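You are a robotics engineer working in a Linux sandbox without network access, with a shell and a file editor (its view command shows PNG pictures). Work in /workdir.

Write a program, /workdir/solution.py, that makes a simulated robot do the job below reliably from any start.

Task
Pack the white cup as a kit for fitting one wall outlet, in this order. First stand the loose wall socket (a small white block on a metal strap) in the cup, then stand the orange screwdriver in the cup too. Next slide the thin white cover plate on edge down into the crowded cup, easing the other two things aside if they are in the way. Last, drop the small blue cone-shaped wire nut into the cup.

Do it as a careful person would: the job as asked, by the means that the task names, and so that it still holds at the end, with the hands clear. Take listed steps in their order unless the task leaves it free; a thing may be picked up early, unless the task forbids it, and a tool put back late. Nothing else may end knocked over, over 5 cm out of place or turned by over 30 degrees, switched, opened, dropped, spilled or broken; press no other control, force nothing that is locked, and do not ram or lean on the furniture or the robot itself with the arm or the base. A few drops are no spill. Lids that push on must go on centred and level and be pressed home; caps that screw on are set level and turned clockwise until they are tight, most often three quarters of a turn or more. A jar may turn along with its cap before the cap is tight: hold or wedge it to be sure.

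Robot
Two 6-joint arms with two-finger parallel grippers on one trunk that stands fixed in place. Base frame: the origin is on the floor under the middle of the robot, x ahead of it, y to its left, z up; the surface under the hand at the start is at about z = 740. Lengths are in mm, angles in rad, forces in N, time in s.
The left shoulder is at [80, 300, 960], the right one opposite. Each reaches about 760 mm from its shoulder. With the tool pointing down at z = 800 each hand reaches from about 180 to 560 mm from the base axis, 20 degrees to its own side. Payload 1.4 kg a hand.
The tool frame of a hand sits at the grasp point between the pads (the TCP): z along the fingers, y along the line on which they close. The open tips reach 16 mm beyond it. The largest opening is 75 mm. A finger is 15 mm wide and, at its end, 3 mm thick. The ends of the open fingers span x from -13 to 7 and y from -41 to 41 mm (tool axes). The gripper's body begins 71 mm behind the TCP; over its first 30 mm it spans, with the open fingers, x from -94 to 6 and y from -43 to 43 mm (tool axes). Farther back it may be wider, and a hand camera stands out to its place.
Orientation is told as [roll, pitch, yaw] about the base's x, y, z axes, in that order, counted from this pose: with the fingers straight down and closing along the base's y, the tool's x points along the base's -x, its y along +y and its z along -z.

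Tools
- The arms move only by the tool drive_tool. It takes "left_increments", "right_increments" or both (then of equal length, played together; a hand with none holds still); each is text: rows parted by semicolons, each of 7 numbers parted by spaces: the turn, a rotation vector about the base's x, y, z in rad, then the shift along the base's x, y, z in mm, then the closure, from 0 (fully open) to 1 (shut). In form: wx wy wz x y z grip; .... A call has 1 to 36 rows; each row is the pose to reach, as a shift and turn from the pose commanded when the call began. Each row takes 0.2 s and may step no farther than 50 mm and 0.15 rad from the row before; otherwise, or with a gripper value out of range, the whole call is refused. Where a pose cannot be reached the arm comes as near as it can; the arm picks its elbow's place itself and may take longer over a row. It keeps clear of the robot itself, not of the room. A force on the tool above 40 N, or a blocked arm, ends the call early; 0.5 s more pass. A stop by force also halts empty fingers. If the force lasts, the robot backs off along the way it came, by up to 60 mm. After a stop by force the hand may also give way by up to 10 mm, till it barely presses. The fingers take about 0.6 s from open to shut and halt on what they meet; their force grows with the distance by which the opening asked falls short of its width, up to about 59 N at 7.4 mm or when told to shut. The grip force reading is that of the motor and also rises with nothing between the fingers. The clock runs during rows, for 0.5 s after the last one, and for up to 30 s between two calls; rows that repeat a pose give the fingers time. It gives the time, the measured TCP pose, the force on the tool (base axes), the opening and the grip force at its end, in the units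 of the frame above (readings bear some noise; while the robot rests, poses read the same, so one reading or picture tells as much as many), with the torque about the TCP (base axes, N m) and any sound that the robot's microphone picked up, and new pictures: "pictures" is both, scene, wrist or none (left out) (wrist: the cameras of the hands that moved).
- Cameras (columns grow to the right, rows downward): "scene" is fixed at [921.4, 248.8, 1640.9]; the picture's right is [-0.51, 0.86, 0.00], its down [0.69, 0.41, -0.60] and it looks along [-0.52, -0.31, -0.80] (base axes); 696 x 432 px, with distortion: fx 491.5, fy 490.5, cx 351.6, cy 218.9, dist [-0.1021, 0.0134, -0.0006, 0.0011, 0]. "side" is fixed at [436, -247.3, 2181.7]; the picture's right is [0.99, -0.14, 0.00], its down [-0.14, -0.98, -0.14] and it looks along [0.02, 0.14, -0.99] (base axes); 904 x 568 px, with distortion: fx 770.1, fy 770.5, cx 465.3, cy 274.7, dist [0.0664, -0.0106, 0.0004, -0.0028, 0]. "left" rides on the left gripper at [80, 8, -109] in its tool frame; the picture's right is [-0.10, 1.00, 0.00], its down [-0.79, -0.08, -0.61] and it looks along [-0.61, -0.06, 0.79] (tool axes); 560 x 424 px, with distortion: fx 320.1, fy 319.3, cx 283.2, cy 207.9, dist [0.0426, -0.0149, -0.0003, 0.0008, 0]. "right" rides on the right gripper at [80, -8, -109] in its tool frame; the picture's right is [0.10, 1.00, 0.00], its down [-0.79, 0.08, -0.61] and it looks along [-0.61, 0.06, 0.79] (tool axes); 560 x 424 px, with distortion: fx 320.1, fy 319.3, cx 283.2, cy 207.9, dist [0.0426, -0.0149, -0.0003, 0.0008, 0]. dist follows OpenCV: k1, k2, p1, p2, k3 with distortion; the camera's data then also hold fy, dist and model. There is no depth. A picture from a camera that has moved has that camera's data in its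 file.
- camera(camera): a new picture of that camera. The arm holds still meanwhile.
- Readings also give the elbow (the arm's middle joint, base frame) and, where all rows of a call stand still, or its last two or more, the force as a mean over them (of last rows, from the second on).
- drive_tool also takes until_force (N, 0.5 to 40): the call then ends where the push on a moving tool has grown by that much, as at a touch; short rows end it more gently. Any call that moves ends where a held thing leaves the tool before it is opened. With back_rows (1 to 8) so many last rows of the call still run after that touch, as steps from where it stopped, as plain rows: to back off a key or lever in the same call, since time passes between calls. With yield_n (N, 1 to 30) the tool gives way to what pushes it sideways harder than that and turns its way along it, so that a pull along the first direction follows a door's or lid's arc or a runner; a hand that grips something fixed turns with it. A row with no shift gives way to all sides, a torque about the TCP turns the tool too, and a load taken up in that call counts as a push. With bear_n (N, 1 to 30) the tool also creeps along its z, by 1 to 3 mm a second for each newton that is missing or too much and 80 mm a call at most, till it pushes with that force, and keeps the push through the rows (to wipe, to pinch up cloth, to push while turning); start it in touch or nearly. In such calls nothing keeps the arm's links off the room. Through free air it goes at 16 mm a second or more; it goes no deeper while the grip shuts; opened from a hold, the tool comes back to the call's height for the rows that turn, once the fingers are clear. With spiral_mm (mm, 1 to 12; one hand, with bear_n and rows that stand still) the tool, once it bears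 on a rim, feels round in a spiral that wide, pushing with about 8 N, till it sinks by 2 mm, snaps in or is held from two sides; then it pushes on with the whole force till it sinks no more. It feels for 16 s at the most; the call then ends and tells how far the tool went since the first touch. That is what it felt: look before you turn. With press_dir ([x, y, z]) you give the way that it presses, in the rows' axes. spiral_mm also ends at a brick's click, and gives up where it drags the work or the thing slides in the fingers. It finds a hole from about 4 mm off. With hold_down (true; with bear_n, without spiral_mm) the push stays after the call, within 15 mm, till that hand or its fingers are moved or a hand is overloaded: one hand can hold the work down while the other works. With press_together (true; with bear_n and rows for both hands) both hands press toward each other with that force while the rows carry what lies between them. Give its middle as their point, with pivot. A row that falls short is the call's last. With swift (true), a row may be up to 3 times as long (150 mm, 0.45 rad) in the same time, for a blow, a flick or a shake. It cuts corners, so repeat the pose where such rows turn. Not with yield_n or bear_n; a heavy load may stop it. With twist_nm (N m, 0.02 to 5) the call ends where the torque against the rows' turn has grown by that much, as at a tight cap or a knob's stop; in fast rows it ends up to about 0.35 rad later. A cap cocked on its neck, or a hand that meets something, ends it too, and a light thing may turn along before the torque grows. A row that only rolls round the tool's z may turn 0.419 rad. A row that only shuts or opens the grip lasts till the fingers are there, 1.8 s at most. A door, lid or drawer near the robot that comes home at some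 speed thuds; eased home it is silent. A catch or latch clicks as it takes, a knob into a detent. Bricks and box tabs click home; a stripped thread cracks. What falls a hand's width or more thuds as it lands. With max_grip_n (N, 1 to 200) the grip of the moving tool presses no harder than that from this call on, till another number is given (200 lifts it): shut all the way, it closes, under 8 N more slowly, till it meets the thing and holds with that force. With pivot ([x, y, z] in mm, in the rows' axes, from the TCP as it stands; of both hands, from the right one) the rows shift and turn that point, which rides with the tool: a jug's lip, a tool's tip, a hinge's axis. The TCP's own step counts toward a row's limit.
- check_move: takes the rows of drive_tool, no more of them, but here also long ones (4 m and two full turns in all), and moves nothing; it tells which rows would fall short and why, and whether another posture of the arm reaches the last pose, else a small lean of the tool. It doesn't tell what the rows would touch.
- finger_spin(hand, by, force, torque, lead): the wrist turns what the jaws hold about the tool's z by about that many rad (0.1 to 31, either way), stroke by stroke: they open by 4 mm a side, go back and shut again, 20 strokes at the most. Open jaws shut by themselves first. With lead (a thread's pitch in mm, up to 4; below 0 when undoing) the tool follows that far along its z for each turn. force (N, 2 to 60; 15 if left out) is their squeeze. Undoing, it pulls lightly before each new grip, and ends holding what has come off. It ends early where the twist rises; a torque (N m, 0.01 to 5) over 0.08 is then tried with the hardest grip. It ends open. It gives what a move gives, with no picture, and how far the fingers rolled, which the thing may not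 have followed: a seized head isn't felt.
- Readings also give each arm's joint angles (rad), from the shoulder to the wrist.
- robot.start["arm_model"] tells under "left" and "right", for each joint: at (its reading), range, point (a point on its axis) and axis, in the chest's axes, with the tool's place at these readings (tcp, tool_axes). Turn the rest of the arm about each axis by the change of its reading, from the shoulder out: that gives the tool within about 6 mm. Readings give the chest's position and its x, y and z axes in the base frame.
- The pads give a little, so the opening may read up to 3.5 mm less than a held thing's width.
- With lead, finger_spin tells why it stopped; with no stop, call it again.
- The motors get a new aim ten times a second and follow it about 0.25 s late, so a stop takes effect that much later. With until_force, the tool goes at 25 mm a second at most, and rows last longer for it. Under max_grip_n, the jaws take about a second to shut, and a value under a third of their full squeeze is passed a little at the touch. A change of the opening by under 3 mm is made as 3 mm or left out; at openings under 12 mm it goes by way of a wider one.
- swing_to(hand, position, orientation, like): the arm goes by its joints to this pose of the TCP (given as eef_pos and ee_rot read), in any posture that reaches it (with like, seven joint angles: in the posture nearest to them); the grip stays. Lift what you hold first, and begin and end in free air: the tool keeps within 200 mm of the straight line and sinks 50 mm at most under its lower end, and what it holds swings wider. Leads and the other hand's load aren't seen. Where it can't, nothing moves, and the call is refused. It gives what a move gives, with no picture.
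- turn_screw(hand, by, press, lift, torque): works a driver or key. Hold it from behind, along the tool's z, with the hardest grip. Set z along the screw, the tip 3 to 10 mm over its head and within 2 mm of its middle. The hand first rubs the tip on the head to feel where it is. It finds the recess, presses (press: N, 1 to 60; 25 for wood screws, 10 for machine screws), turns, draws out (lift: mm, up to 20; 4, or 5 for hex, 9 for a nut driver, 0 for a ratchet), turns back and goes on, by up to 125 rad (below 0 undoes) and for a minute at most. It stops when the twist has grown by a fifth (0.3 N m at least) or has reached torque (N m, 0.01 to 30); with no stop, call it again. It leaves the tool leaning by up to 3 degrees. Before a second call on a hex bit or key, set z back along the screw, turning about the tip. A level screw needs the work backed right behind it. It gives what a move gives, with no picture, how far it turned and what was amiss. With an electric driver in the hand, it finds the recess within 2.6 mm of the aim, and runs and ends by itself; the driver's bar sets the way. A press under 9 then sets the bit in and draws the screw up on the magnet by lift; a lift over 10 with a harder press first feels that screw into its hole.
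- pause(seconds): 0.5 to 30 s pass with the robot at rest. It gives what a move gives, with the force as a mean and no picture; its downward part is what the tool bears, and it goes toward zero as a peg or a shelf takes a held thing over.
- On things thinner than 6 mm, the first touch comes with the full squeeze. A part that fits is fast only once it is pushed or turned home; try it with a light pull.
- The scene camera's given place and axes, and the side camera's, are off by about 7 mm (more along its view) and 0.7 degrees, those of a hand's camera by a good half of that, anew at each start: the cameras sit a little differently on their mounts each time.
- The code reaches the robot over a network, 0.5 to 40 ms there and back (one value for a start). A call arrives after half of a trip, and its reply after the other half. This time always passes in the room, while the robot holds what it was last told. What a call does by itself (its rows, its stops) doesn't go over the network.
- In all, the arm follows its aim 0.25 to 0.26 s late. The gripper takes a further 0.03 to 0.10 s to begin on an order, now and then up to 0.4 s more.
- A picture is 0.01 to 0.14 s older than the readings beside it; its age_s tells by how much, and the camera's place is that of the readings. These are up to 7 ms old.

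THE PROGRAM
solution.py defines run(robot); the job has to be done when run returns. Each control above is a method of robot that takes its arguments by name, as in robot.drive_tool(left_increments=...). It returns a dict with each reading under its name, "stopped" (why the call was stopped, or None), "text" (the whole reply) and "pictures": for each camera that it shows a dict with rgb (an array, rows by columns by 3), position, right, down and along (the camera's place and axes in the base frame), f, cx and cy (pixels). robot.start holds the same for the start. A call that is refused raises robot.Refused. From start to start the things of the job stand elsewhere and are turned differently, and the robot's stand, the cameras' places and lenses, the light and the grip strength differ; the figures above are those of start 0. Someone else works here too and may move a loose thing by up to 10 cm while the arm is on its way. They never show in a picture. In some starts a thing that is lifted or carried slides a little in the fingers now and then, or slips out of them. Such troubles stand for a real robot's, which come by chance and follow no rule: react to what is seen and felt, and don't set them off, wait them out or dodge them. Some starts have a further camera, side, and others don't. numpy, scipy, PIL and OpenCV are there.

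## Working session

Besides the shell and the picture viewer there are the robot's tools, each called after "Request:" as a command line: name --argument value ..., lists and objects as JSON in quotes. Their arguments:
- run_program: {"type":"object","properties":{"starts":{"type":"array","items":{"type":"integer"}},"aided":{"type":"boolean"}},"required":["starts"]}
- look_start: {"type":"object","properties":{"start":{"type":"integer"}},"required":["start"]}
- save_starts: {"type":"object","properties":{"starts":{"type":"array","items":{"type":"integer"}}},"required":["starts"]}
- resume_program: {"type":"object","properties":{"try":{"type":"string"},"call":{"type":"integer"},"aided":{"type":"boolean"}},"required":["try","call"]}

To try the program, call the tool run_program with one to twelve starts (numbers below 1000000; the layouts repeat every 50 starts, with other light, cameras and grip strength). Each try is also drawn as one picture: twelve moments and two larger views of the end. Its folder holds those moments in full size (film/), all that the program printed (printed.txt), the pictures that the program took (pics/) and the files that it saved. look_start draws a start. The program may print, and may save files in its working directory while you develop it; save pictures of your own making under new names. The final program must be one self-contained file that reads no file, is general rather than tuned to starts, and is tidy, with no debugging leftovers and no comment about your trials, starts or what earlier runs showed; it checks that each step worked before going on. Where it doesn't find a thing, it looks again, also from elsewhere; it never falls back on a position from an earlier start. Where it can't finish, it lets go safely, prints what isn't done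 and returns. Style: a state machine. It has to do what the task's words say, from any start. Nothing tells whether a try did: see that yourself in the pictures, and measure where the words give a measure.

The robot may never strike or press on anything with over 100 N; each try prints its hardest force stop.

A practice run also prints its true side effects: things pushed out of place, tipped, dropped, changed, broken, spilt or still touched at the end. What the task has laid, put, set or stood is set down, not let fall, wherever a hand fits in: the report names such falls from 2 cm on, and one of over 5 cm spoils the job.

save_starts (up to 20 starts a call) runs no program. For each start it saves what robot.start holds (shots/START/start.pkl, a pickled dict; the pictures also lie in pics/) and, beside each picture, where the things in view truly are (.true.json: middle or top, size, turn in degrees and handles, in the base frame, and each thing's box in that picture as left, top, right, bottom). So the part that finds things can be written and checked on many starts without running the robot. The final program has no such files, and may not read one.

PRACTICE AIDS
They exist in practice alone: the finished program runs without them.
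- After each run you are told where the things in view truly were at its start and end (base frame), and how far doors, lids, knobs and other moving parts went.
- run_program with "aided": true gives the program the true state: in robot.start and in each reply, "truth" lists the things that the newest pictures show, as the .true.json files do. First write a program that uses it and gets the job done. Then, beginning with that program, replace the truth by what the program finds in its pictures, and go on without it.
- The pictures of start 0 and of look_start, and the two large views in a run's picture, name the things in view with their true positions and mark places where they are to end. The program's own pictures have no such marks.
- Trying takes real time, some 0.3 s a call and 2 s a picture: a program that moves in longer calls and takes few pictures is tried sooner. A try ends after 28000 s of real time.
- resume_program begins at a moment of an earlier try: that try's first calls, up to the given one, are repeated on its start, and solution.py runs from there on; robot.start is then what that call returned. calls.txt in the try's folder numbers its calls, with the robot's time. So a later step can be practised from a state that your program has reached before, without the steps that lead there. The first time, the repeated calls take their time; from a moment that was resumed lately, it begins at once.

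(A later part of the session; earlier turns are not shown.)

```bash
cd /workdir; grep -n "#" solution.py | cut -c1-170 | head -150
```

```text
45:# ------------------------------------------------------------------------------------ geometry
141:# ---------------------------------------------------------------------------------- kinematics
216:# -------------------------------------------------------------------------------------- shapes
217:# An outline is an array of rows: point (3), tangent (3), sign, plane. The sign tells whether the
218:# picture's plane is higher to the left of the tangent (1) or to its right (-1), or how likely so.
219:# A long thing's x runs along it, toward the end that goes down into the cup.
374:        self.outline = outline      # as seen from a point in the thing's own axes
375:        self.height = height        # of its origin when it rests on the table
376:        self.half = np.array(half)  # half its length and width, and its top over the table
377:        self.proof = proof          # the least score of a sighting that is believed
378:        self.pattern = pattern      # the level part of the outline, to search by
379:        self.repeat = repeat        # the turn after which it looks the same
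394:# The forms in which each thing may rest on the table: as it is at first, or after a fall.
398:# The cup's axes: x away from the left shoulder, z up from its floor.
428:        self.bulk = bulk            # parts, as half length, half width, border and height
441:# -------------------------------------------------------------------------------------- vision
446:FAINT_NEAR = 0.04       # seen from close by, mere shading is as steep as this
448:FALLEN_DOUBT = 6        # what has fallen over is fitted less exactly, and may not lie level
875:# ------------------------------------------------------------------------- what is known so far
877:# An arm's errors: six joint offsets, a shift of the whole arm, and how much it droops.
973:# --------------------------------------------------------------------------------------- hands
976:FRICTION = np.array([0.14, 0.64, 0.28, 0.18, 0.13, 0.15]) * DEG    # how far a joint trails its aim
1003:        self.aim = self.read            # the pose last commanded, as the readings would give it
1004:        self.astray = False             # whether that is only a guess, after a call was cut short
1005:        self.way = np.zeros(6)          # which way each joint last turned
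1006:        self.sag = np.zeros(6)          # how far each joint gives under the load
1009:        self.trail = []                 # where its straight moves began, since it last travelled
1010:        self.missed = []                # the goals of the moves in which it fell short
1038:    # --- seeing
1073:    # --- moving
1167:# ------------------------------------------------------------------------------------ planning
1169:MIN_MARGIN = 0.04       # least distance of a joint from its limit
1170:LOW_CLUTTER = 34.0      # how high unseen things on the table are taken to stand
1171:LEEWAY = 3.0            # how much larger than they are the obstacles are drawn
1194:        self.sureness = sureness    # a gap to something whose place is well known counts for more
1314:        self.widths = width - slack, width + slack      # what the shut fingers may read
1316:        self.grasps = []    # the tool's poses in the thing's axes, the best first
1323:        self.grasps.sort(key=lambda grasp: round(abs(grasp.R[0, 1]), 2))    # square ones first
1474:# ----------------------------------------------------------------------------------------- job
1477:PATIENCE = 18           # how many setbacks the job may have
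1480:# Places of a thing's foot in the cup's axes, with y toward the side that the screwdriver's handle
1481:# is to lean to, and the least and most lean toward x that a thing has on its way in.
1497:        self.hints = {}             # where the fixed cameras last showed each thing, best first
1498:        self.near_edge = BENCH[1, 0]    # the table reaches at least this far toward the robot
1499:        self.facing = 0.0           # the heading of the cup's x
1500:        self.side = 1               # 1 if the cup's y is to the left, -1 if to the right
1501:        self.packed = {}            # how the things stand in the cup, in its axes
1502:        self.cup_is_fresh = False   # whether it was found anew since the load was taken
1504:        self.misses = 0             # how often in a row the fingers have closed amiss
1505:        self.lost_at = np.zeros(3)  # where a hand on its way to a grasp last saw nothing
1524:    # --- getting about
1551:    # --- finding things
1708:    # --- states: fetching
1924:    # --- states: packing
2068:    # --- states: setbacks
```

Request:
run_program --starts '[7002,7055,7110,7165,7220,7276,7331,7386,7441,7495]'

```text
start 7002: the program ran to its end; ended at 354 s after 194 calls; force stops 0; side effects: none; picture: runs/061_start7002/film.png
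truly, at the start (base frame, mm): unfitted wall receptacle middle [488.0, 303.0, 752.0], turned -125.0 degrees; wash cup top [612.0, 130.0, 744.0], turned 167.0 degrees; cross screwdriver middle [392.0, -214.0, 755.0], turned 161.0 degrees; outlet cover plate middle [397.0, 82.0, 743.0], turned -108.0 degrees; wire nut middle [469.0, 193.0, 752.0], turned 18.0 degrees; pendulum lock middle [539.0, -340.0, 787.0], turned to -0.0 degrees (shut 0.0, open 44.0); laser level switch middle [574.0, -339.0, 841.0], turned to -0.0 degrees (shut 0.0, open 44.0); laser level middle [580.0, -350.0, 787.0], turned -75.0 degrees; stud finder middle [420.0, -530.0, 756.0], turned 70.0 degrees; stud finder switch middle [405.0, -570.0, 778.0], turned to -0.0 degrees (shut 0.0, open 44.0); brush cup middle [612.0, 130.0, 795.0], turned 167.0 degrees; flagging tape middle [460.0, -45.0, 755.0], turned -90.0 degrees; wire nut middle [654.0, 424.0, 755.0], turned -97.0 degrees; electrical box middle [580.0, -530.0, 775.0], turned -40.0 degrees; wire nut middle [682.0, 392.0, 755.0], turned -87.0 degrees; wire nut middle [710.0, 361.0, 755.0], turned -171.0 degrees
truly, at the end (base frame, mm): unfitted wall receptacle middle [639.0, 121.0, 795.0], turned -111.0 degrees; wash cup top [619.0, 129.0, 744.0], turned 169.0 degrees; cross screwdriver middle [633.0, 141.0, 833.0], turned -109.0 degrees; outlet cover plate middle [611.0, 132.0, 801.0], turned -111.0 degrees; wire nut middle [596.0, 130.0, 758.0], turned -23.0 degrees; laser level switch middle [574.0, -339.0, 841.0], turned to -0.0 degrees (shut 0.0, open 44.0); pendulum lock middle [539.0, -340.0, 787.0], turned to -0.0 degrees (shut 0.0, open 44.0); stud finder middle [420.0, -530.0, 756.0], turned 70.0 degrees; stud finder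 switch middle [405.0, -570.0, 778.0], turned to -0.0 degrees (shut 0.0, open 44.0); laser level middle [580.0, -350.0, 787.0], turned -75.0 degrees; electrical box middle [580.0, -530.0, 775.0], turned -40.0 degrees; flagging tape middle [460.0, -45.0, 755.0], turned -90.0 degrees; wire nut middle [654.0, 424.0, 755.0], turned -97.0 degrees
truly, parts that move: pendulum lock turns from 0 (shut) to 44 (open) degrees: -0 at the start, -0 to -0 on the way, -0 at the end; laser level switch turns from 0 (shut) to 44 (open) degrees: -0 at the start, -0 to -0 on the way, -0 at the end; stud finder switch turns from 0 (shut) to 44 (open) degrees: -0 at the start, -0 to -0 on the way, -0 at the end; voltage pen switch turns from 0 (shut) to 44 (open) degrees: -0 at the start, -0 to -0 on the way, -0 at the end; print button slides from 0 (shut) to 3 (open) mm: -0 at the start, -0 to -0 on the way, -0 at the end; label dial turns from 0 (shut) to 120 (open) degrees: 0 at the start, 0 to 0 on the way, 0 at the end
Setback: the socket slipped out of the left hand
The cup is packed.

start 7055: the program ran to its end; ended at 913 s after 430 calls; force stops 0; side effects: none; picture: runs/061_start7055/film.png
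truly, at the start (base frame, mm): unfitted wall receptacle middle [514.0, 179.0, 752.0], turned -67.0 degrees; wash cup top [580.0, 70.0, 744.0], turned -165.0 degrees; cross screwdriver middle [448.0, -369.0, 755.0], turned 77.0 degrees; outlet cover plate middle [366.0, 3.0, 743.0], turned -63.0 degrees; wire nut middle [457.0, 17.0, 752.0], turned 71.0 degrees; flagging tape middle [460.0, -190.0, 755.0], turned -90.0 degrees; pendulum lock middle [539.0, -390.0, 787.0], turned to -0.0 degrees (shut 0.0, open 44.0); laser level switch middle [574.0, -389.0, 841.0], turned to -0.0 degrees (shut 0.0, open 44.0); laser level middle [580.0, -400.0, 787.0], turned -75.0 degrees; wire nut middle [654.0, 374.0, 755.0], turned -97.0 degrees; brush cup middle [580.0, 70.0, 795.0], turned -165.0 degrees; stud finder middle [420.0, -580.0, 756.0], turned 70.0 degrees; wire nut middle [682.0, 342.0, 755.0], turned -87.0 degrees; wire nut middle [654.0, 469.0, 755.0], turned -180.0 degrees; stud finder switch middle [405.0, -620.0, 778.0], turned to -0.0 degrees (shut 0.0, open 44.0); wire nut middle [710.0, 311.0, 755.0], turned -171.0 degrees
truly, at the end (base frame, mm): unfitted wall receptacle middle [602.0, 58.0, 796.0], turned -120.0 degrees; wash cup top [582.0, 69.0, 744.0], turned -164.0 degrees; cross screwdriver middle [597.0, 78.0, 833.0], turned -115.0 degrees; outlet cover plate middle [571.0, 74.0, 801.0], turned 63.0 degrees; wire nut middle [682.0, 0.0, 752.0], turned -112.0 degrees; laser level switch middle [574.0, -389.0, 841.0], turned to -0.0 degrees (shut 0.0, open 44.0); pendulum lock middle [539.0, -390.0, 787.0], turned to -0.0 degrees (shut 0.0, open 44.0); flagging tape middle [460.0, -190.0, 755.0], turned -90.0 degrees; stud finder middle [420.0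, -580.0, 756.0], turned 70.0 degrees; laser level middle [580.0, -400.0, 787.0], turned -75.0 degrees; stud finder switch middle [405.0, -620.0, 778.0], turned to -0.0 degrees (shut 0.0, open 44.0); electrical box middle [580.0, -580.0, 775.0], turned -40.0 degrees; wire nut middle [654.0, 374.0, 755.0], turned -97.0 degrees; wire nut middle [654.0, 469.0, 755.0], turned -180.0 degrees
truly, parts that move: pendulum lock turns from 0 (shut) to 44 (open) degrees: -0 at the start, -0 to -0 on the way, -0 at the end; laser level switch turns from 0 (shut) to 44 (open) degrees: -0 at the start, -0 to -0 on the way, -0 at the end; stud finder switch turns from 0 (shut) to 44 (open) degrees: -0 at the start, -0 to -0 on the way, -0 at the end; voltage pen switch turns from 0 (shut) to 44 (open) degrees: -0 at the start, -0 to -0 on the way, -0 at the end; print button slides from 0 (shut) to 3 (open) mm: -0 at the start, -0 to -0 on the way, -0 at the end; label dial turns from 0 (shut) to 120 (open) degrees: 0 at the start, 0 to 0 on the way, 0 at the end
Setback: the nut slipped out of the left hand
Setback: no hand can get at the nut
Setback: no hand can get at the nut
Setback: no hand can get at the nut
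Setback: no hand can get at the nut
Setback: no hand can get at the nut
Setback: no hand can get at the nut
Setback: no hand can get at the nut
Setback: no hand can get at the nut
Setback: no hand can get at the nut
Setback: no hand can get at the nut
Setback: no hand can get at the nut
Setback: no hand can get at the nut
Setback: no hand can get at the nut
Setback: no hand can get at the nut
Setback: no hand can get at the nut
Setback: no hand can get at the nut
Setback: no hand can get at the nut
Setback: no hand can get at the nut
Not seen to be packed: nut

start 7110: the program ran to its end; ended at 346 s after 193 calls; force stops 0; side effects: none; picture: runs/061_start7110/film.png
truly, at the start (base frame, mm): unfitted wall receptacle middle [490.0, 397.0, 752.0], turned -1.0 degrees; wash cup top [578.0, 115.0, 744.0], turned 142.0 degrees; cross screwdriver middle [396.0, -301.0, 755.0], turned 30.0 degrees; outlet cover plate middle [390.0, 41.0, 743.0], turned 79.0 degrees; wire nut middle [541.0, 232.0, 752.0], turned -101.0 degrees; laser level switch middle [574.0, -389.0, 841.0], turned to -0.0 degrees (shut 0.0, open 44.0); laser level middle [580.0, -400.0, 787.0], turned -75.0 degrees; flagging tape middle [460.0, -101.0, 755.0], turned -90.0 degrees; brush cup middle [578.0, 115.0, 795.0], turned 142.0 degrees; wire nut middle [654.0, 374.0, 755.0], turned -97.0 degrees; stud finder middle [420.0, -580.0, 756.0], turned 70.0 degrees; wire nut middle [682.0, 342.0, 755.0], turned -87.0 degrees; stud finder switch middle [405.0, -620.0, 778.0], turned to -0.0 degrees (shut 0.0, open 44.0); wire nut middle [654.0, 469.0, 755.0], turned -180.0 degrees; wire nut middle [710.0, 311.0, 755.0], turned -171.0 degrees; wire nut middle [682.0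, 438.0, 755.0], turned -175.0 degrees
truly, at the end (base frame, mm): unfitted wall receptacle middle [605.0, 108.0, 795.0], turned 65.0 degrees; wash cup top [587.0, 113.0, 744.0], turned 136.0 degrees; cross screwdriver middle [590.0, 95.0, 833.0], turned 69.0 degrees; outlet cover plate middle [575.0, 117.0, 801.0], turned -109.0 degrees; wire nut middle [594.0, 137.0, 795.0], turned 160.0 degrees; laser level switch middle [574.0, -389.0, 841.0], turned to -0.0 degrees (shut 0.0, open 44.0); pendulum lock middle [539.0, -390.0, 787.0], turned to -0.0 degrees (shut 0.0, open 44.0); stud finder middle [420.0, -580.0, 756.0], turned 70.0 degrees; laser level middle [580.0, -400.0, 787.0], turned -75.0 degrees; stud finder switch middle [405.0, -620.0, 778.0], turned to -0.0 degrees (shut 0.0, open 44.0); flagging tape middle [460.0, -101.0, 755.0], turned -90.0 degrees; electrical box middle [580.0, -580.0, 775.0], turned -40.0 degrees; wire nut middle [654.0, 374.0, 755.0], turned -97.0 degrees; brush cup middle [587.0, 113.0, 795.0], turned 136.0 degrees; wire nut middle [654.0, 469.0, 755.0], turned -180.0 degrees
truly, parts that move: laser level switch turns from 0 (shut) to 44 (open) degrees: -0 at the start, -0 to -0 on the way, -0 at the end; stud finder switch turns from 0 (shut) to 44 (open) degrees: -0 at the start, -0 to -0 on the way, -0 at the end; pendulum lock turns from 0 (shut) to 44 (open) degrees: -0 at the start, -0 to -0 on the way, -0 at the end; voltage pen switch turns from 0 (shut) to 44 (open) degrees: -0 at the start, -0 to -0 on the way, -0 at the end; label dial turns from 0 (shut) to 120 (open) degrees: 0 at the start, 0 to 0 on the way, 0 at the end; print button slides from 0 (shut) to 3 (open) mm: -0 at the start, -0 to -0 on the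 way, -0 at the end
Setback: the screwdriver slipped out of the right hand
The cup is packed.

start 7165: the program ran to its end; ended at 289 s after 155 calls; force stops 0; side effects: none; picture: runs/061_start7165/film.png
truly, at the start (base frame, mm): unfitted wall receptacle middle [423.0, 449.0, 752.0], turned -8.0 degrees; wash cup top [601.0, 232.0, 744.0], turned -56.0 degrees; cross screwdriver middle [453.0, -271.0, 755.0], turned -66.0 degrees; outlet cover plate middle [421.0, 221.0, 743.0], turned -44.0 degrees; wire nut middle [379.0, 329.0, 752.0], turned 17.0 degrees; brush cup middle [601.0, 232.0, 795.0], turned -56.0 degrees; pendulum lock middle [589.0, -440.0, 787.0], turned to -0.0 degrees (shut 0.0, open 44.0); laser level switch middle [624.0, -439.0, 841.0], turned to -0.0 degrees (shut 0.0, open 44.0); laser level middle [630.0, -450.0, 787.0], turned -75.0 degrees; wire nut middle [704.0, 324.0, 755.0], turned -97.0 degrees; flagging tape middle [510.0, 0.0, 755.0], turned -90.0 degrees; wire nut middle [704.0, 419.0, 755.0], turned -180.0 degrees; wire nut middle [732.0, 292.0, 755.0], turned -87.0 degrees; stud finder middle [470.0, -630.0, 756.0], turned 70.0 degrees; wire nut middle [732.0, 388.0, 755.0], turned -175.0 degrees; wire nut middle [732.0, 419.0, 755.0], turned -88.0 degrees
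truly, at the end (base frame, mm): unfitted wall receptacle middle [624.0, 219.0, 795.0], turned -95.0 degrees; wash cup top [604.0, 222.0, 744.0], turned -50.0 degrees; cross screwdriver middle [618.0, 235.0, 833.0], turned -101.0 degrees; outlet cover plate middle [595.0, 223.0, 801.0], turned 80.0 degrees; pendulum lock middle [589.0, -440.0, 787.0], turned to -0.0 degrees (shut 0.0, open 44.0); laser level switch middle [624.0, -439.0, 841.0], turned to -0.0 degrees (shut 0.0, open 44.0); brush cup middle [604.0, 222.0, 795.0], turned -50.0 degrees; stud finder middle [470.0, -630.0, 756.0], turned 70.0 degrees; laser level middle [630.0, -450.0, 787.0], turned -75.0 degrees; stud finder switch middle [455.0, -670.0, 778.0], turned to -0.0 degrees (shut 0.0, open 44.0)
truly, parts that move: pendulum lock turns from 0 (shut) to 44 (open) degrees: -0 at the start, -0 to -0 on the way, -0 at the end; laser level switch turns from 0 (shut) to 44 (open) degrees: -0 at the start, -0 to -0 on the way, -0 at the end; stud finder switch turns from 0 (shut) to 44 (open) degrees: -0 at the start, -0 to -0 on the way, -0 at the end; battery cover turns from 0 (shut) to 110 (open) degrees: -0 at the start, -0 to -0 on the way, -0 at the end; detector test button slides from 0 (shut) to 3 (open) mm: -0 at the start, -0 to -0 on the way, -0 at the end; voltage pen switch turns from 0 (shut) to 44 (open) degrees: -0 at the start, -0 to -0 on the way, -0 at the end
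The cup is packed.

start 7220: the program ran to its end; ended at 347 s after 194 calls; force stops 0; side effects: none; picture: runs/061_start7220/film.png
truly, at the start (base frame, mm): unfitted wall receptacle middle [430.0, 485.0, 752.0], turned 97.0 degrees; wash cup top [625.0, 133.0, 744.0], turned 21.0 degrees; cross screwdriver middle [402.0, -66.0, 755.0], turned -7.0 degrees; outlet cover plate middle [477.0, 211.0, 743.0], turned 109.0 degrees; wire nut middle [462.0, 365.0, 752.0], turned 17.0 degrees; laser level switch middle [574.0, -389.0, 841.0], turned to -0.0 degrees (shut 0.0, open 44.0); laser level middle [580.0, -400.0, 787.0], turned -75.0 degrees; flagging tape middle [460.0, 46.0, 755.0], turned -90.0 degrees; wire nut middle [654.0, 374.0, 755.0], turned -97.0 degrees; brush cup middle [625.0, 133.0, 795.0], turned 21.0 degrees; stud finder middle [420.0, -580.0, 756.0], turned 70.0 degrees; wire nut middle [682.0, 342.0, 755.0], turned -87.0 degrees; stud finder switch middle [405.0, -620.0, 778.0], turned to -0.0 degrees (shut 0.0, open 44.0); wire nut middle [654.0, 469.0, 755.0], turned -180.0 degrees; wire nut middle [710.0, 311.0, 755.0], turned -171.0 degrees; wire nut middle [682.0, 438.0, 755.0], turned -175.0 degrees
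truly, at the end (base frame, mm): unfitted wall receptacle middle [650.0, 123.0, 796.0], turned 72.0 degrees; wash cup top [629.0, 130.0, 744.0], turned 23.0 degrees; cross screwdriver middle [642.0, 141.0, 833.0], turned -105.0 degrees; outlet cover plate middle [617.0, 134.0, 801.0], turned 72.0 degrees; laser level switch middle [574.0, -389.0, 841.0], turned to -0.0 degrees (shut 0.0, open 44.0); pendulum lock middle [539.0, -390.0, 787.0], turned to -0.0 degrees (shut 0.0, open 44.0); stud finder middle [420.0, -580.0, 756.0], turned 70.0 degrees; laser level middle [580.0, -400.0, 787.0], turned -75.0 degrees; stud finder switch middle [405.0, -620.0, 778.0], turned to -0.0 degrees (shut 0.0, open 44.0); electrical box middle [580.0, -580.0, 775.0], turned -40.0 degrees; flagging tape middle [460.0, 46.0, 755.0], turned -90.0 degrees; wire nut middle [654.0, 374.0, 755.0], turned -97.0 degrees; wire nut middle [654.0, 469.0, 755.0], turned -180.0 degrees
truly, parts that move: laser level switch turns from 0 (shut) to 44 (open) degrees: -0 at the start, -0 to -0 on the way, -0 at the end; stud finder switch turns from 0 (shut) to 44 (open) degrees: -0 at the start, -0 to -0 on the way, -0 at the end; voltage pen switch turns from 0 (shut) to 44 (open) degrees: -0 at the start, -0 to -0 on the way, -0 at the end; battery cover turns from 0 (shut) to 110 (open) degrees: -0 at the start, -0 to -0 on the way, -0 at the end; label dial turns from 0 (shut) to 120 (open) degrees: 0 at the start, 0 to 0 on the way, 0 at the end; print button slides from 0 (shut) to 3 (open) mm: -0 at the start, -0 to -0 on the way, -0 at the end; pendulum lock turns from 0 (shut) to 44 (open) degrees: -0 at the start, -0 to -0 on the way, -0 at the end
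Setback: the socket slipped out of the left hand
The cup is packed.

start 7276: the program ran to its end; ended at 578 s after 298 calls; force stops 0; side effects: none; picture: runs/061_start7276/film.png
truly, at the start (base frame, mm): unfitted wall receptacle middle [450.0, 314.0, 752.0], turned 120.0 degrees; cross screwdriver middle [421.0, -300.0, 755.0], turned -138.0 degrees; outlet cover plate middle [419.0, -84.0, 743.0], turned 177.0 degrees; wire nut middle [428.0, 121.0, 752.0], turned -19.0 degrees; pendulum lock middle [589.0, -390.0, 787.0], turned to -0.0 degrees (shut 0.0, open 44.0); laser level switch middle [624.0, -389.0, 841.0], turned to -0.0 degrees (shut 0.0, open 44.0); flagging tape middle [544.0, -140.0, 755.0], turned -90.0 degrees; laser level middle [630.0, -400.0, 787.0], turned -75.0 degrees; stud finder middle [470.0, -580.0, 756.0], turned 70.0 degrees; stud finder switch middle [455.0, -620.0, 778.0], turned to -0.0 degrees (shut 0.0, open 44.0); wire nut middle [704.0, 374.0, 755.0], turned -97.0 degrees; wire nut middle [732.0, 342.0, 755.0], turned -87.0 degrees; wire nut middle [704.0, 469.0, 755.0], turned -180.0 degrees; electrical box middle [630.0, -580.0, 775.0], turned -40.0 degrees; wire nut middle [732.0, 438.0, 755.0], turned -175.0 degrees; wire nut middle [760.0, 311.0, 755.0], turned -171.0 degrees
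truly, at the end (base frame, mm): unfitted wall receptacle middle [638.0, -55.0, 781.0], turned -124.0 degrees; wash cup top [633.0, -54.0, 744.0], turned 162.0 degrees; cross screwdriver middle [647.0, -45.0, 840.0], turned -132.0 degrees; outlet cover plate middle [370.0, 354.0, 743.0], turned 171.0 degrees; wire nut middle [428.0, 121.0, 752.0], turned -19.0 degrees; pendulum lock middle [589.0, -390.0, 787.0], turned to -0.0 degrees (shut 0.0, open 44.0); laser level switch middle [624.0, -389.0, 841.0], turned to -0.0 degrees (shut 0.0, open 44.0); stud finder middle [470.0, -580.0, 756.0], turned 70.0 degrees; stud finder switch middle [455.0, -620.0, 778.0], turned to -0.0 degrees (shut 0.0, open 44.0); laser level middle [630.0, -400.0, 787.0], turned -75.0 degrees; flagging tape middle [544.0, -140.0, 755.0], turned -90.0 degrees
truly, parts that move: pendulum lock turns from 0 (shut) to 44 (open) degrees: -0 at the start, -0 to -0 on the way, -0 at the end; laser level switch turns from 0 (shut) to 44 (open) degrees: -0 at the start, -0 to -0 on the way, -0 at the end; stud finder switch turns from 0 (shut) to 44 (open) degrees: -0 at the start, -0 to -0 on the way, -0 at the end; voltage pen switch turns from 0 (shut) to 44 (open) degrees: -0 at the start, -0 to -0 on the way, -0 at the end; print button slides from 0 (shut) to 3 (open) mm: -0 at the start, -0 to -0 on the way, -0 at the end; label dial turns from 0 (shut) to 120 (open) degrees: 0 at the start, 0 to 0 on the way, 0 at the end; label printer switch turns from 0 (shut) to 44 (open) degrees: 0 at the start, 0 to 0 on the way, 0 at the end
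Setback: something was in the way of the plate
Setback: something was in the way of the plate
Setback: something was in the way of the plate
Setback: something was in the way of the plate
Setback: something was in the way of the plate
Setback: something was in the way of the plate
Setback: something was in the way of the plate
Not seen to be packed: plate, nut

start 7331: the program ran to its end; ended at 357 s after 208 calls; force stops 0; side effects: none; picture: runs/061_start7331/film.png
truly, at the start (base frame, mm): unfitted wall receptacle middle [351.0, 385.0, 752.0], turned -120.0 degrees; wash cup top [569.0, 266.0, 744.0], turned -170.0 degrees; cross screwdriver middle [425.0, -211.0, 755.0], turned 3.0 degrees; outlet cover plate middle [365.0, 181.0, 743.0], turned -69.0 degrees; wire nut middle [433.0, 321.0, 752.0], turned 122.0 degrees; pendulum lock middle [539.0, -390.0, 787.0], turned to -0.0 degrees (shut 0.0, open 44.0); brush cup middle [569.0, 266.0, 795.0], turned -170.0 degrees; laser level switch middle [574.0, -389.0, 841.0], turned to -0.0 degrees (shut 0.0, open 44.0); laser level middle [580.0, -400.0, 787.0], turned -75.0 degrees; wire nut middle [654.0, 374.0, 755.0], turned -97.0 degrees; stud finder middle [420.0, -580.0, 756.0], turned 70.0 degrees; wire nut middle [682.0, 342.0, 755.0], turned -87.0 degrees; flagging tape middle [460.0, -8.0, 755.0], turned -90.0 degrees; stud finder switch middle [405.0, -620.0, 778.0], turned to -0.0 degrees (shut 0.0, open 44.0); wire nut middle [654.0, 469.0, 755.0], turned -180.0 degrees; wire nut middle [710.0, 311.0, 755.0], turned -171.0 degrees
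truly, at the end (base frame, mm): unfitted wall receptacle middle [603.0, 257.0, 795.0], turned 79.0 degrees; cross screwdriver middle [594.0, 277.0, 832.0], turned -97.0 degrees; outlet cover plate middle [569.0, 263.0, 801.0], turned -96.0 degrees; wire nut middle [579.0, 236.0, 793.0], turned 72.0 degrees; laser level switch middle [574.0, -389.0, 841.0], turned to -0.0 degrees (shut 0.0, open 44.0); pendulum lock middle [539.0, -390.0, 787.0], turned to -0.0 degrees (shut 0.0, open 44.0); stud finder middle [420.0, -580.0, 756.0], turned 70.0 degrees; laser level middle [580.0, -400.0, 787.0], turned -75.0 degrees; stud finder switch middle [405.0, -620.0, 778.0], turned to -0.0 degrees (shut 0.0, open 44.0); brush cup middle [582.0, 262.0, 795.0], turned -164.0 degrees; electrical box middle [580.0, -580.0, 775.0], turned -40.0 degrees; wire nut middle [654.0, 374.0, 755.0], turned -97.0 degrees; wire nut middle [654.0, 469.0, 755.0], turned -180.0 degrees
truly, parts that move: pendulum lock turns from 0 (shut) to 44 (open) degrees: -0 at the start, -0 to -0 on the way, -0 at the end; laser level switch turns from 0 (shut) to 44 (open) degrees: -0 at the start, -0 to -0 on the way, -0 at the end; stud finder switch turns from 0 (shut) to 44 (open) degrees: -0 at the start, -0 to -0 on the way, -0 at the end; voltage pen switch turns from 0 (shut) to 44 (open) degrees: -0 at the start, -0 to -0 on the way, -0 at the end
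Setback: the fingers did not close on the nut as they should
The cup is packed.

start 7386: the program ran to its end; ended at 338 s after 190 calls; force stops 0; side effects: none; picture: runs/061_start7386/film.png
truly, at the start (base frame, mm): unfitted wall receptacle middle [482.0, 450.0, 752.0], turned 130.0 degrees; cross screwdriver middle [338.0, -37.0, 755.0], turned -109.0 degrees; outlet cover plate middle [356.0, 124.0, 743.0], turned -79.0 degrees; wire nut middle [372.0, 216.0, 752.0], turned 110.0 degrees; laser level switch middle [574.0, -389.0, 841.0], turned to -0.0 degrees (shut 0.0, open 44.0); laser level middle [580.0, -400.0, 787.0], turned -75.0 degrees; stud finder middle [420.0, -580.0, 756.0], turned 70.0 degrees; flagging tape middle [460.0, 11.0, 755.0], turned -90.0 degrees; electrical box middle [580.0, -580.0, 775.0], turned -40.0 degrees; nine-volt battery middle [650.0, 550.0, 748.0], turned -77.0 degrees
truly, at the end (base frame, mm): unfitted wall receptacle middle [509.0, 136.0, 796.0], turned 70.0 degrees; wash cup top [487.0, 143.0, 744.0], turned -177.0 degrees; cross screwdriver middle [503.0, 154.0, 833.0], turned -110.0 degrees; outlet cover plate middle [481.0, 145.0, 801.0], turned -109.0 degrees; laser level switch middle [574.0, -389.0, 841.0], turned to -0.0 degrees (shut 0.0, open 44.0); pendulum lock middle [539.0, -390.0, 787.0], turned to -0.0 degrees (shut 0.0, open 44.0); stud finder middle [420.0, -580.0, 756.0], turned 70.0 degrees; laser level middle [580.0, -400.0, 787.0], turned -75.0 degrees; stud finder switch middle [405.0, -620.0, 778.0], turned to -0.0 degrees (shut 0.0, open 44.0); brush cup middle [487.0, 143.0, 795.0], turned -177.0 degrees; electrical box middle [580.0, -580.0, 775.0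], turned -40.0 degrees; wire nut middle [654.0, 374.0, 755.0], turned -97.0 degrees; wire nut middle [654.0, 469.0, 755.0], turned -180.0 degrees
truly, parts that move: laser level switch turns from 0 (shut) to 44 (open) degrees: -0 at the start, -0 to -0 on the way, -0 at the end; pendulum lock turns from 0 (shut) to 44 (open) degrees: -0 at the start, -0 to -0 on the way, -0 at the end; voltage pen switch turns from 0 (shut) to 44 (open) degrees: -0 at the start, -0 to -0 on the way, -0 at the end; battery cover turns from 0 (shut) to 110 (open) degrees: -0 at the start, -0 to -0 on the way, -0 at the end; stud finder switch turns from 0 (shut) to 44 (open) degrees: -0 at the start, -0 to -0 on the way, -0 at the end
The cup is packed.

start 7441: the program ran to its end; ended at 314 s after 174 calls; force stops 0; side effects: screwdriver on the floor; picture: runs/061_start7441/film.png
truly, at the start (base frame, mm): unfitted wall receptacle middle [485.0, 338.0, 752.0], turned 19.0 degrees; wash cup top [657.0, 25.0, 744.0], turned 162.0 degrees; cross screwdriver middle [442.0, -347.0, 755.0], turned 171.0 degrees; outlet cover plate middle [444.0, -45.0, 743.0], turned 90.0 degrees; wire nut middle [391.0, 70.0, 752.0], turned -86.0 degrees; pendulum lock middle [589.0, -340.0, 787.0], turned to -0.0 degrees (shut 0.0, open 44.0); flagging tape middle [510.0, -158.0, 755.0], turned -90.0 degrees; laser level switch middle [624.0, -339.0, 841.0], turned to -0.0 degrees (shut 0.0, open 44.0); laser level middle [630.0, -350.0, 787.0], turned -75.0 degrees; stud finder middle [470.0, -530.0, 756.0], turned 70.0 degrees; stud finder switch middle [455.0, -570.0, 778.0], turned to -0.0 degrees (shut 0.0, open 44.0); electrical box middle [630.0, -530.0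, 775.0], turned -40.0 degrees; wire nut middle [704.0, 424.0, 755.0], turned -97.0 degrees; wire nut middle [732.0, 392.0, 755.0], turned -87.0 degrees; brush cup middle [657.0, 25.0, 795.0], turned 162.0 degrees; wire nut middle [760.0, 361.0, 755.0], turned -171.0 degrees
truly, at the end (base frame, mm): unfitted wall receptacle middle [679.0, 12.0, 796.0], turned -118.0 degrees; wash cup top [660.0, 23.0, 744.0], turned 162.0 degrees; cross screwdriver middle [-336.0, 98.0, 8.0], turned 49.0 degrees; outlet cover plate middle [444.0, -45.0, 743.0], turned 90.0 degrees; wire nut middle [391.0, 70.0, 752.0], turned -86.0 degrees; stud finder switch middle [457.0, -569.0, 778.0], turned to -0.0 degrees (shut 0.0, open 44.0); stud finder middle [473.0, -530.0, 756.0], turned 67.0 degrees; pendulum lock middle [589.0, -340.0, 787.0], turned to -0.0 degrees (shut 0.0, open 44.0); laser level switch middle [624.0, -339.0, 841.0], turned to -0.0 degrees (shut 0.0, open 44.0); flagging tape middle [510.0, -158.0, 755.0], turned -90.0 degrees; laser level middle [630.0, -350.0, 787.0], turned -75.0 degrees; electrical box middle [630.0, -530.0, 775.0], turned -40.0 degrees
truly, parts that move: pendulum lock turns from 0 (shut) to 44 (open) degrees: -0 at the start, -0 to -0 on the way, -0 at the end; laser level switch turns from 0 (shut) to 44 (open) degrees: -0 at the start, -0 to -0 on the way, -0 at the end; stud finder switch turns from 0 (shut) to 44 (open) degrees: -0 at the start, -0 to -0 on the way, -0 at the end; voltage pen switch turns from 0 (shut) to 44 (open) degrees: -0 at the start, -0 to -0 on the way, -0 at the end; print button slides from 0 (shut) to 3 (open) mm: -0 at the start, -0 to -0 on the way, -0 at the end; label dial turns from 0 (shut) to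 120 (open) degrees: 0 at the start, 0 to 0 on the way, 0 at the end
Setback: the screwdriver is not seen where it was
Setback: the screwdriver slipped out of the right hand
Setback: the screwdriver slipped out of the right hand
Setback: the screwdriver was not found
Setback: the screwdriver was not found
Setback: the screwdriver was not found
Setback: the screwdriver was not found
Not seen to be packed: screwdriver, plate, nut

start 7495: the program ran to its end; ended at 365 s after 204 calls; force stops 0; side effects: none; picture: runs/061_start7495/film.png
truly, at the start (base frame, mm): unfitted wall receptacle middle [399.0, 368.0, 752.0], turned 124.0 degrees; wash cup top [653.0, 92.0, 744.0], turned 156.0 degrees; cross screwdriver middle [419.0, -175.0, 755.0], turned -73.0 degrees; outlet cover plate middle [438.0, 138.0, 743.0], turned 109.0 degrees; wire nut middle [600.0, 351.0, 752.0], turned 108.0 degrees; pendulum lock middle [589.0, -340.0, 787.0], turned to -0.0 degrees (shut 0.0, open 44.0); laser level switch middle [624.0, -339.0, 841.0], turned to -0.0 degrees (shut 0.0, open 44.0); laser level middle [630.0, -350.0, 787.0], turned -75.0 degrees; stud finder middle [470.0, -530.0, 756.0], turned 70.0 degrees; stud finder switch middle [455.0, -570.0, 778.0], turned to -0.0 degrees (shut 0.0, open 44.0); flagging tape middle [510.0, 14.0, 755.0], turned -90.0 degrees; brush cup middle [653.0, 92.0, 795.0], turned 156.0 degrees; electrical box middle [630.0, -530.0, 775.0], turned -40.0 degrees; wire nut middle [704.0, 424.0, 755.0], turned -97.0 degrees; wire nut middle [732.0, 392.0, 755.0], turned -87.0 degrees; wire nut middle [760.0, 361.0, 755.0], turned -171.0 degrees
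truly, at the end (base frame, mm): unfitted wall receptacle middle [679.0, 83.0, 796.0], turned -111.0 degrees; wash cup top [658.0, 91.0, 744.0], turned 158.0 degrees; cross screwdriver middle [673.0, 102.0, 833.0], turned -113.0 degrees; outlet cover plate middle [645.0, 96.0, 801.0], turned -113.0 degrees; wire nut middle [644.0, 66.0, 790.0], turned 68.0 degrees; stud finder middle [470.0, -530.0, 756.0], turned 70.0 degrees; stud finder switch middle [455.0, -570.0, 778.0], turned to -0.0 degrees (shut 0.0, open 44.0); pendulum lock middle [589.0, -340.0, 787.0], turned to -0.0 degrees (shut 0.0, open 44.0); laser level switch middle [624.0, -339.0, 841.0], turned to -0.0 degrees (shut 0.0, open 44.0); laser level middle [630.0, -350.0, 787.0], turned -75.0 degrees; electrical box middle [630.0, -530.0, 775.0], turned -40.0 degrees
truly, parts that move: pendulum lock turns from 0 (shut) to 44 (open) degrees: -0 at the start, -0 to -0 on the way, -0 at the end; laser level switch turns from 0 (shut) to 44 (open) degrees: -0 at the start, -0 to -0 on the way, -0 at the end; stud finder switch turns from 0 (shut) to 44 (open) degrees: -0 at the start, -0 to -0 on the way, -0 at the end; voltage pen switch turns from 0 (shut) to 44 (open) degrees: -0 at the start, -0 to -0 on the way, -0 at the end; print button slides from 0 (shut) to 3 (open) mm: -0 at the start, -0 to -0 on the way, -0 at the end; label dial turns from 0 (shut) to 120 (open) degrees: 0 at the start, 0 to 0 on the way, 0 at the end
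Setback: the socket is not seen where it was
The cup is packed.
```

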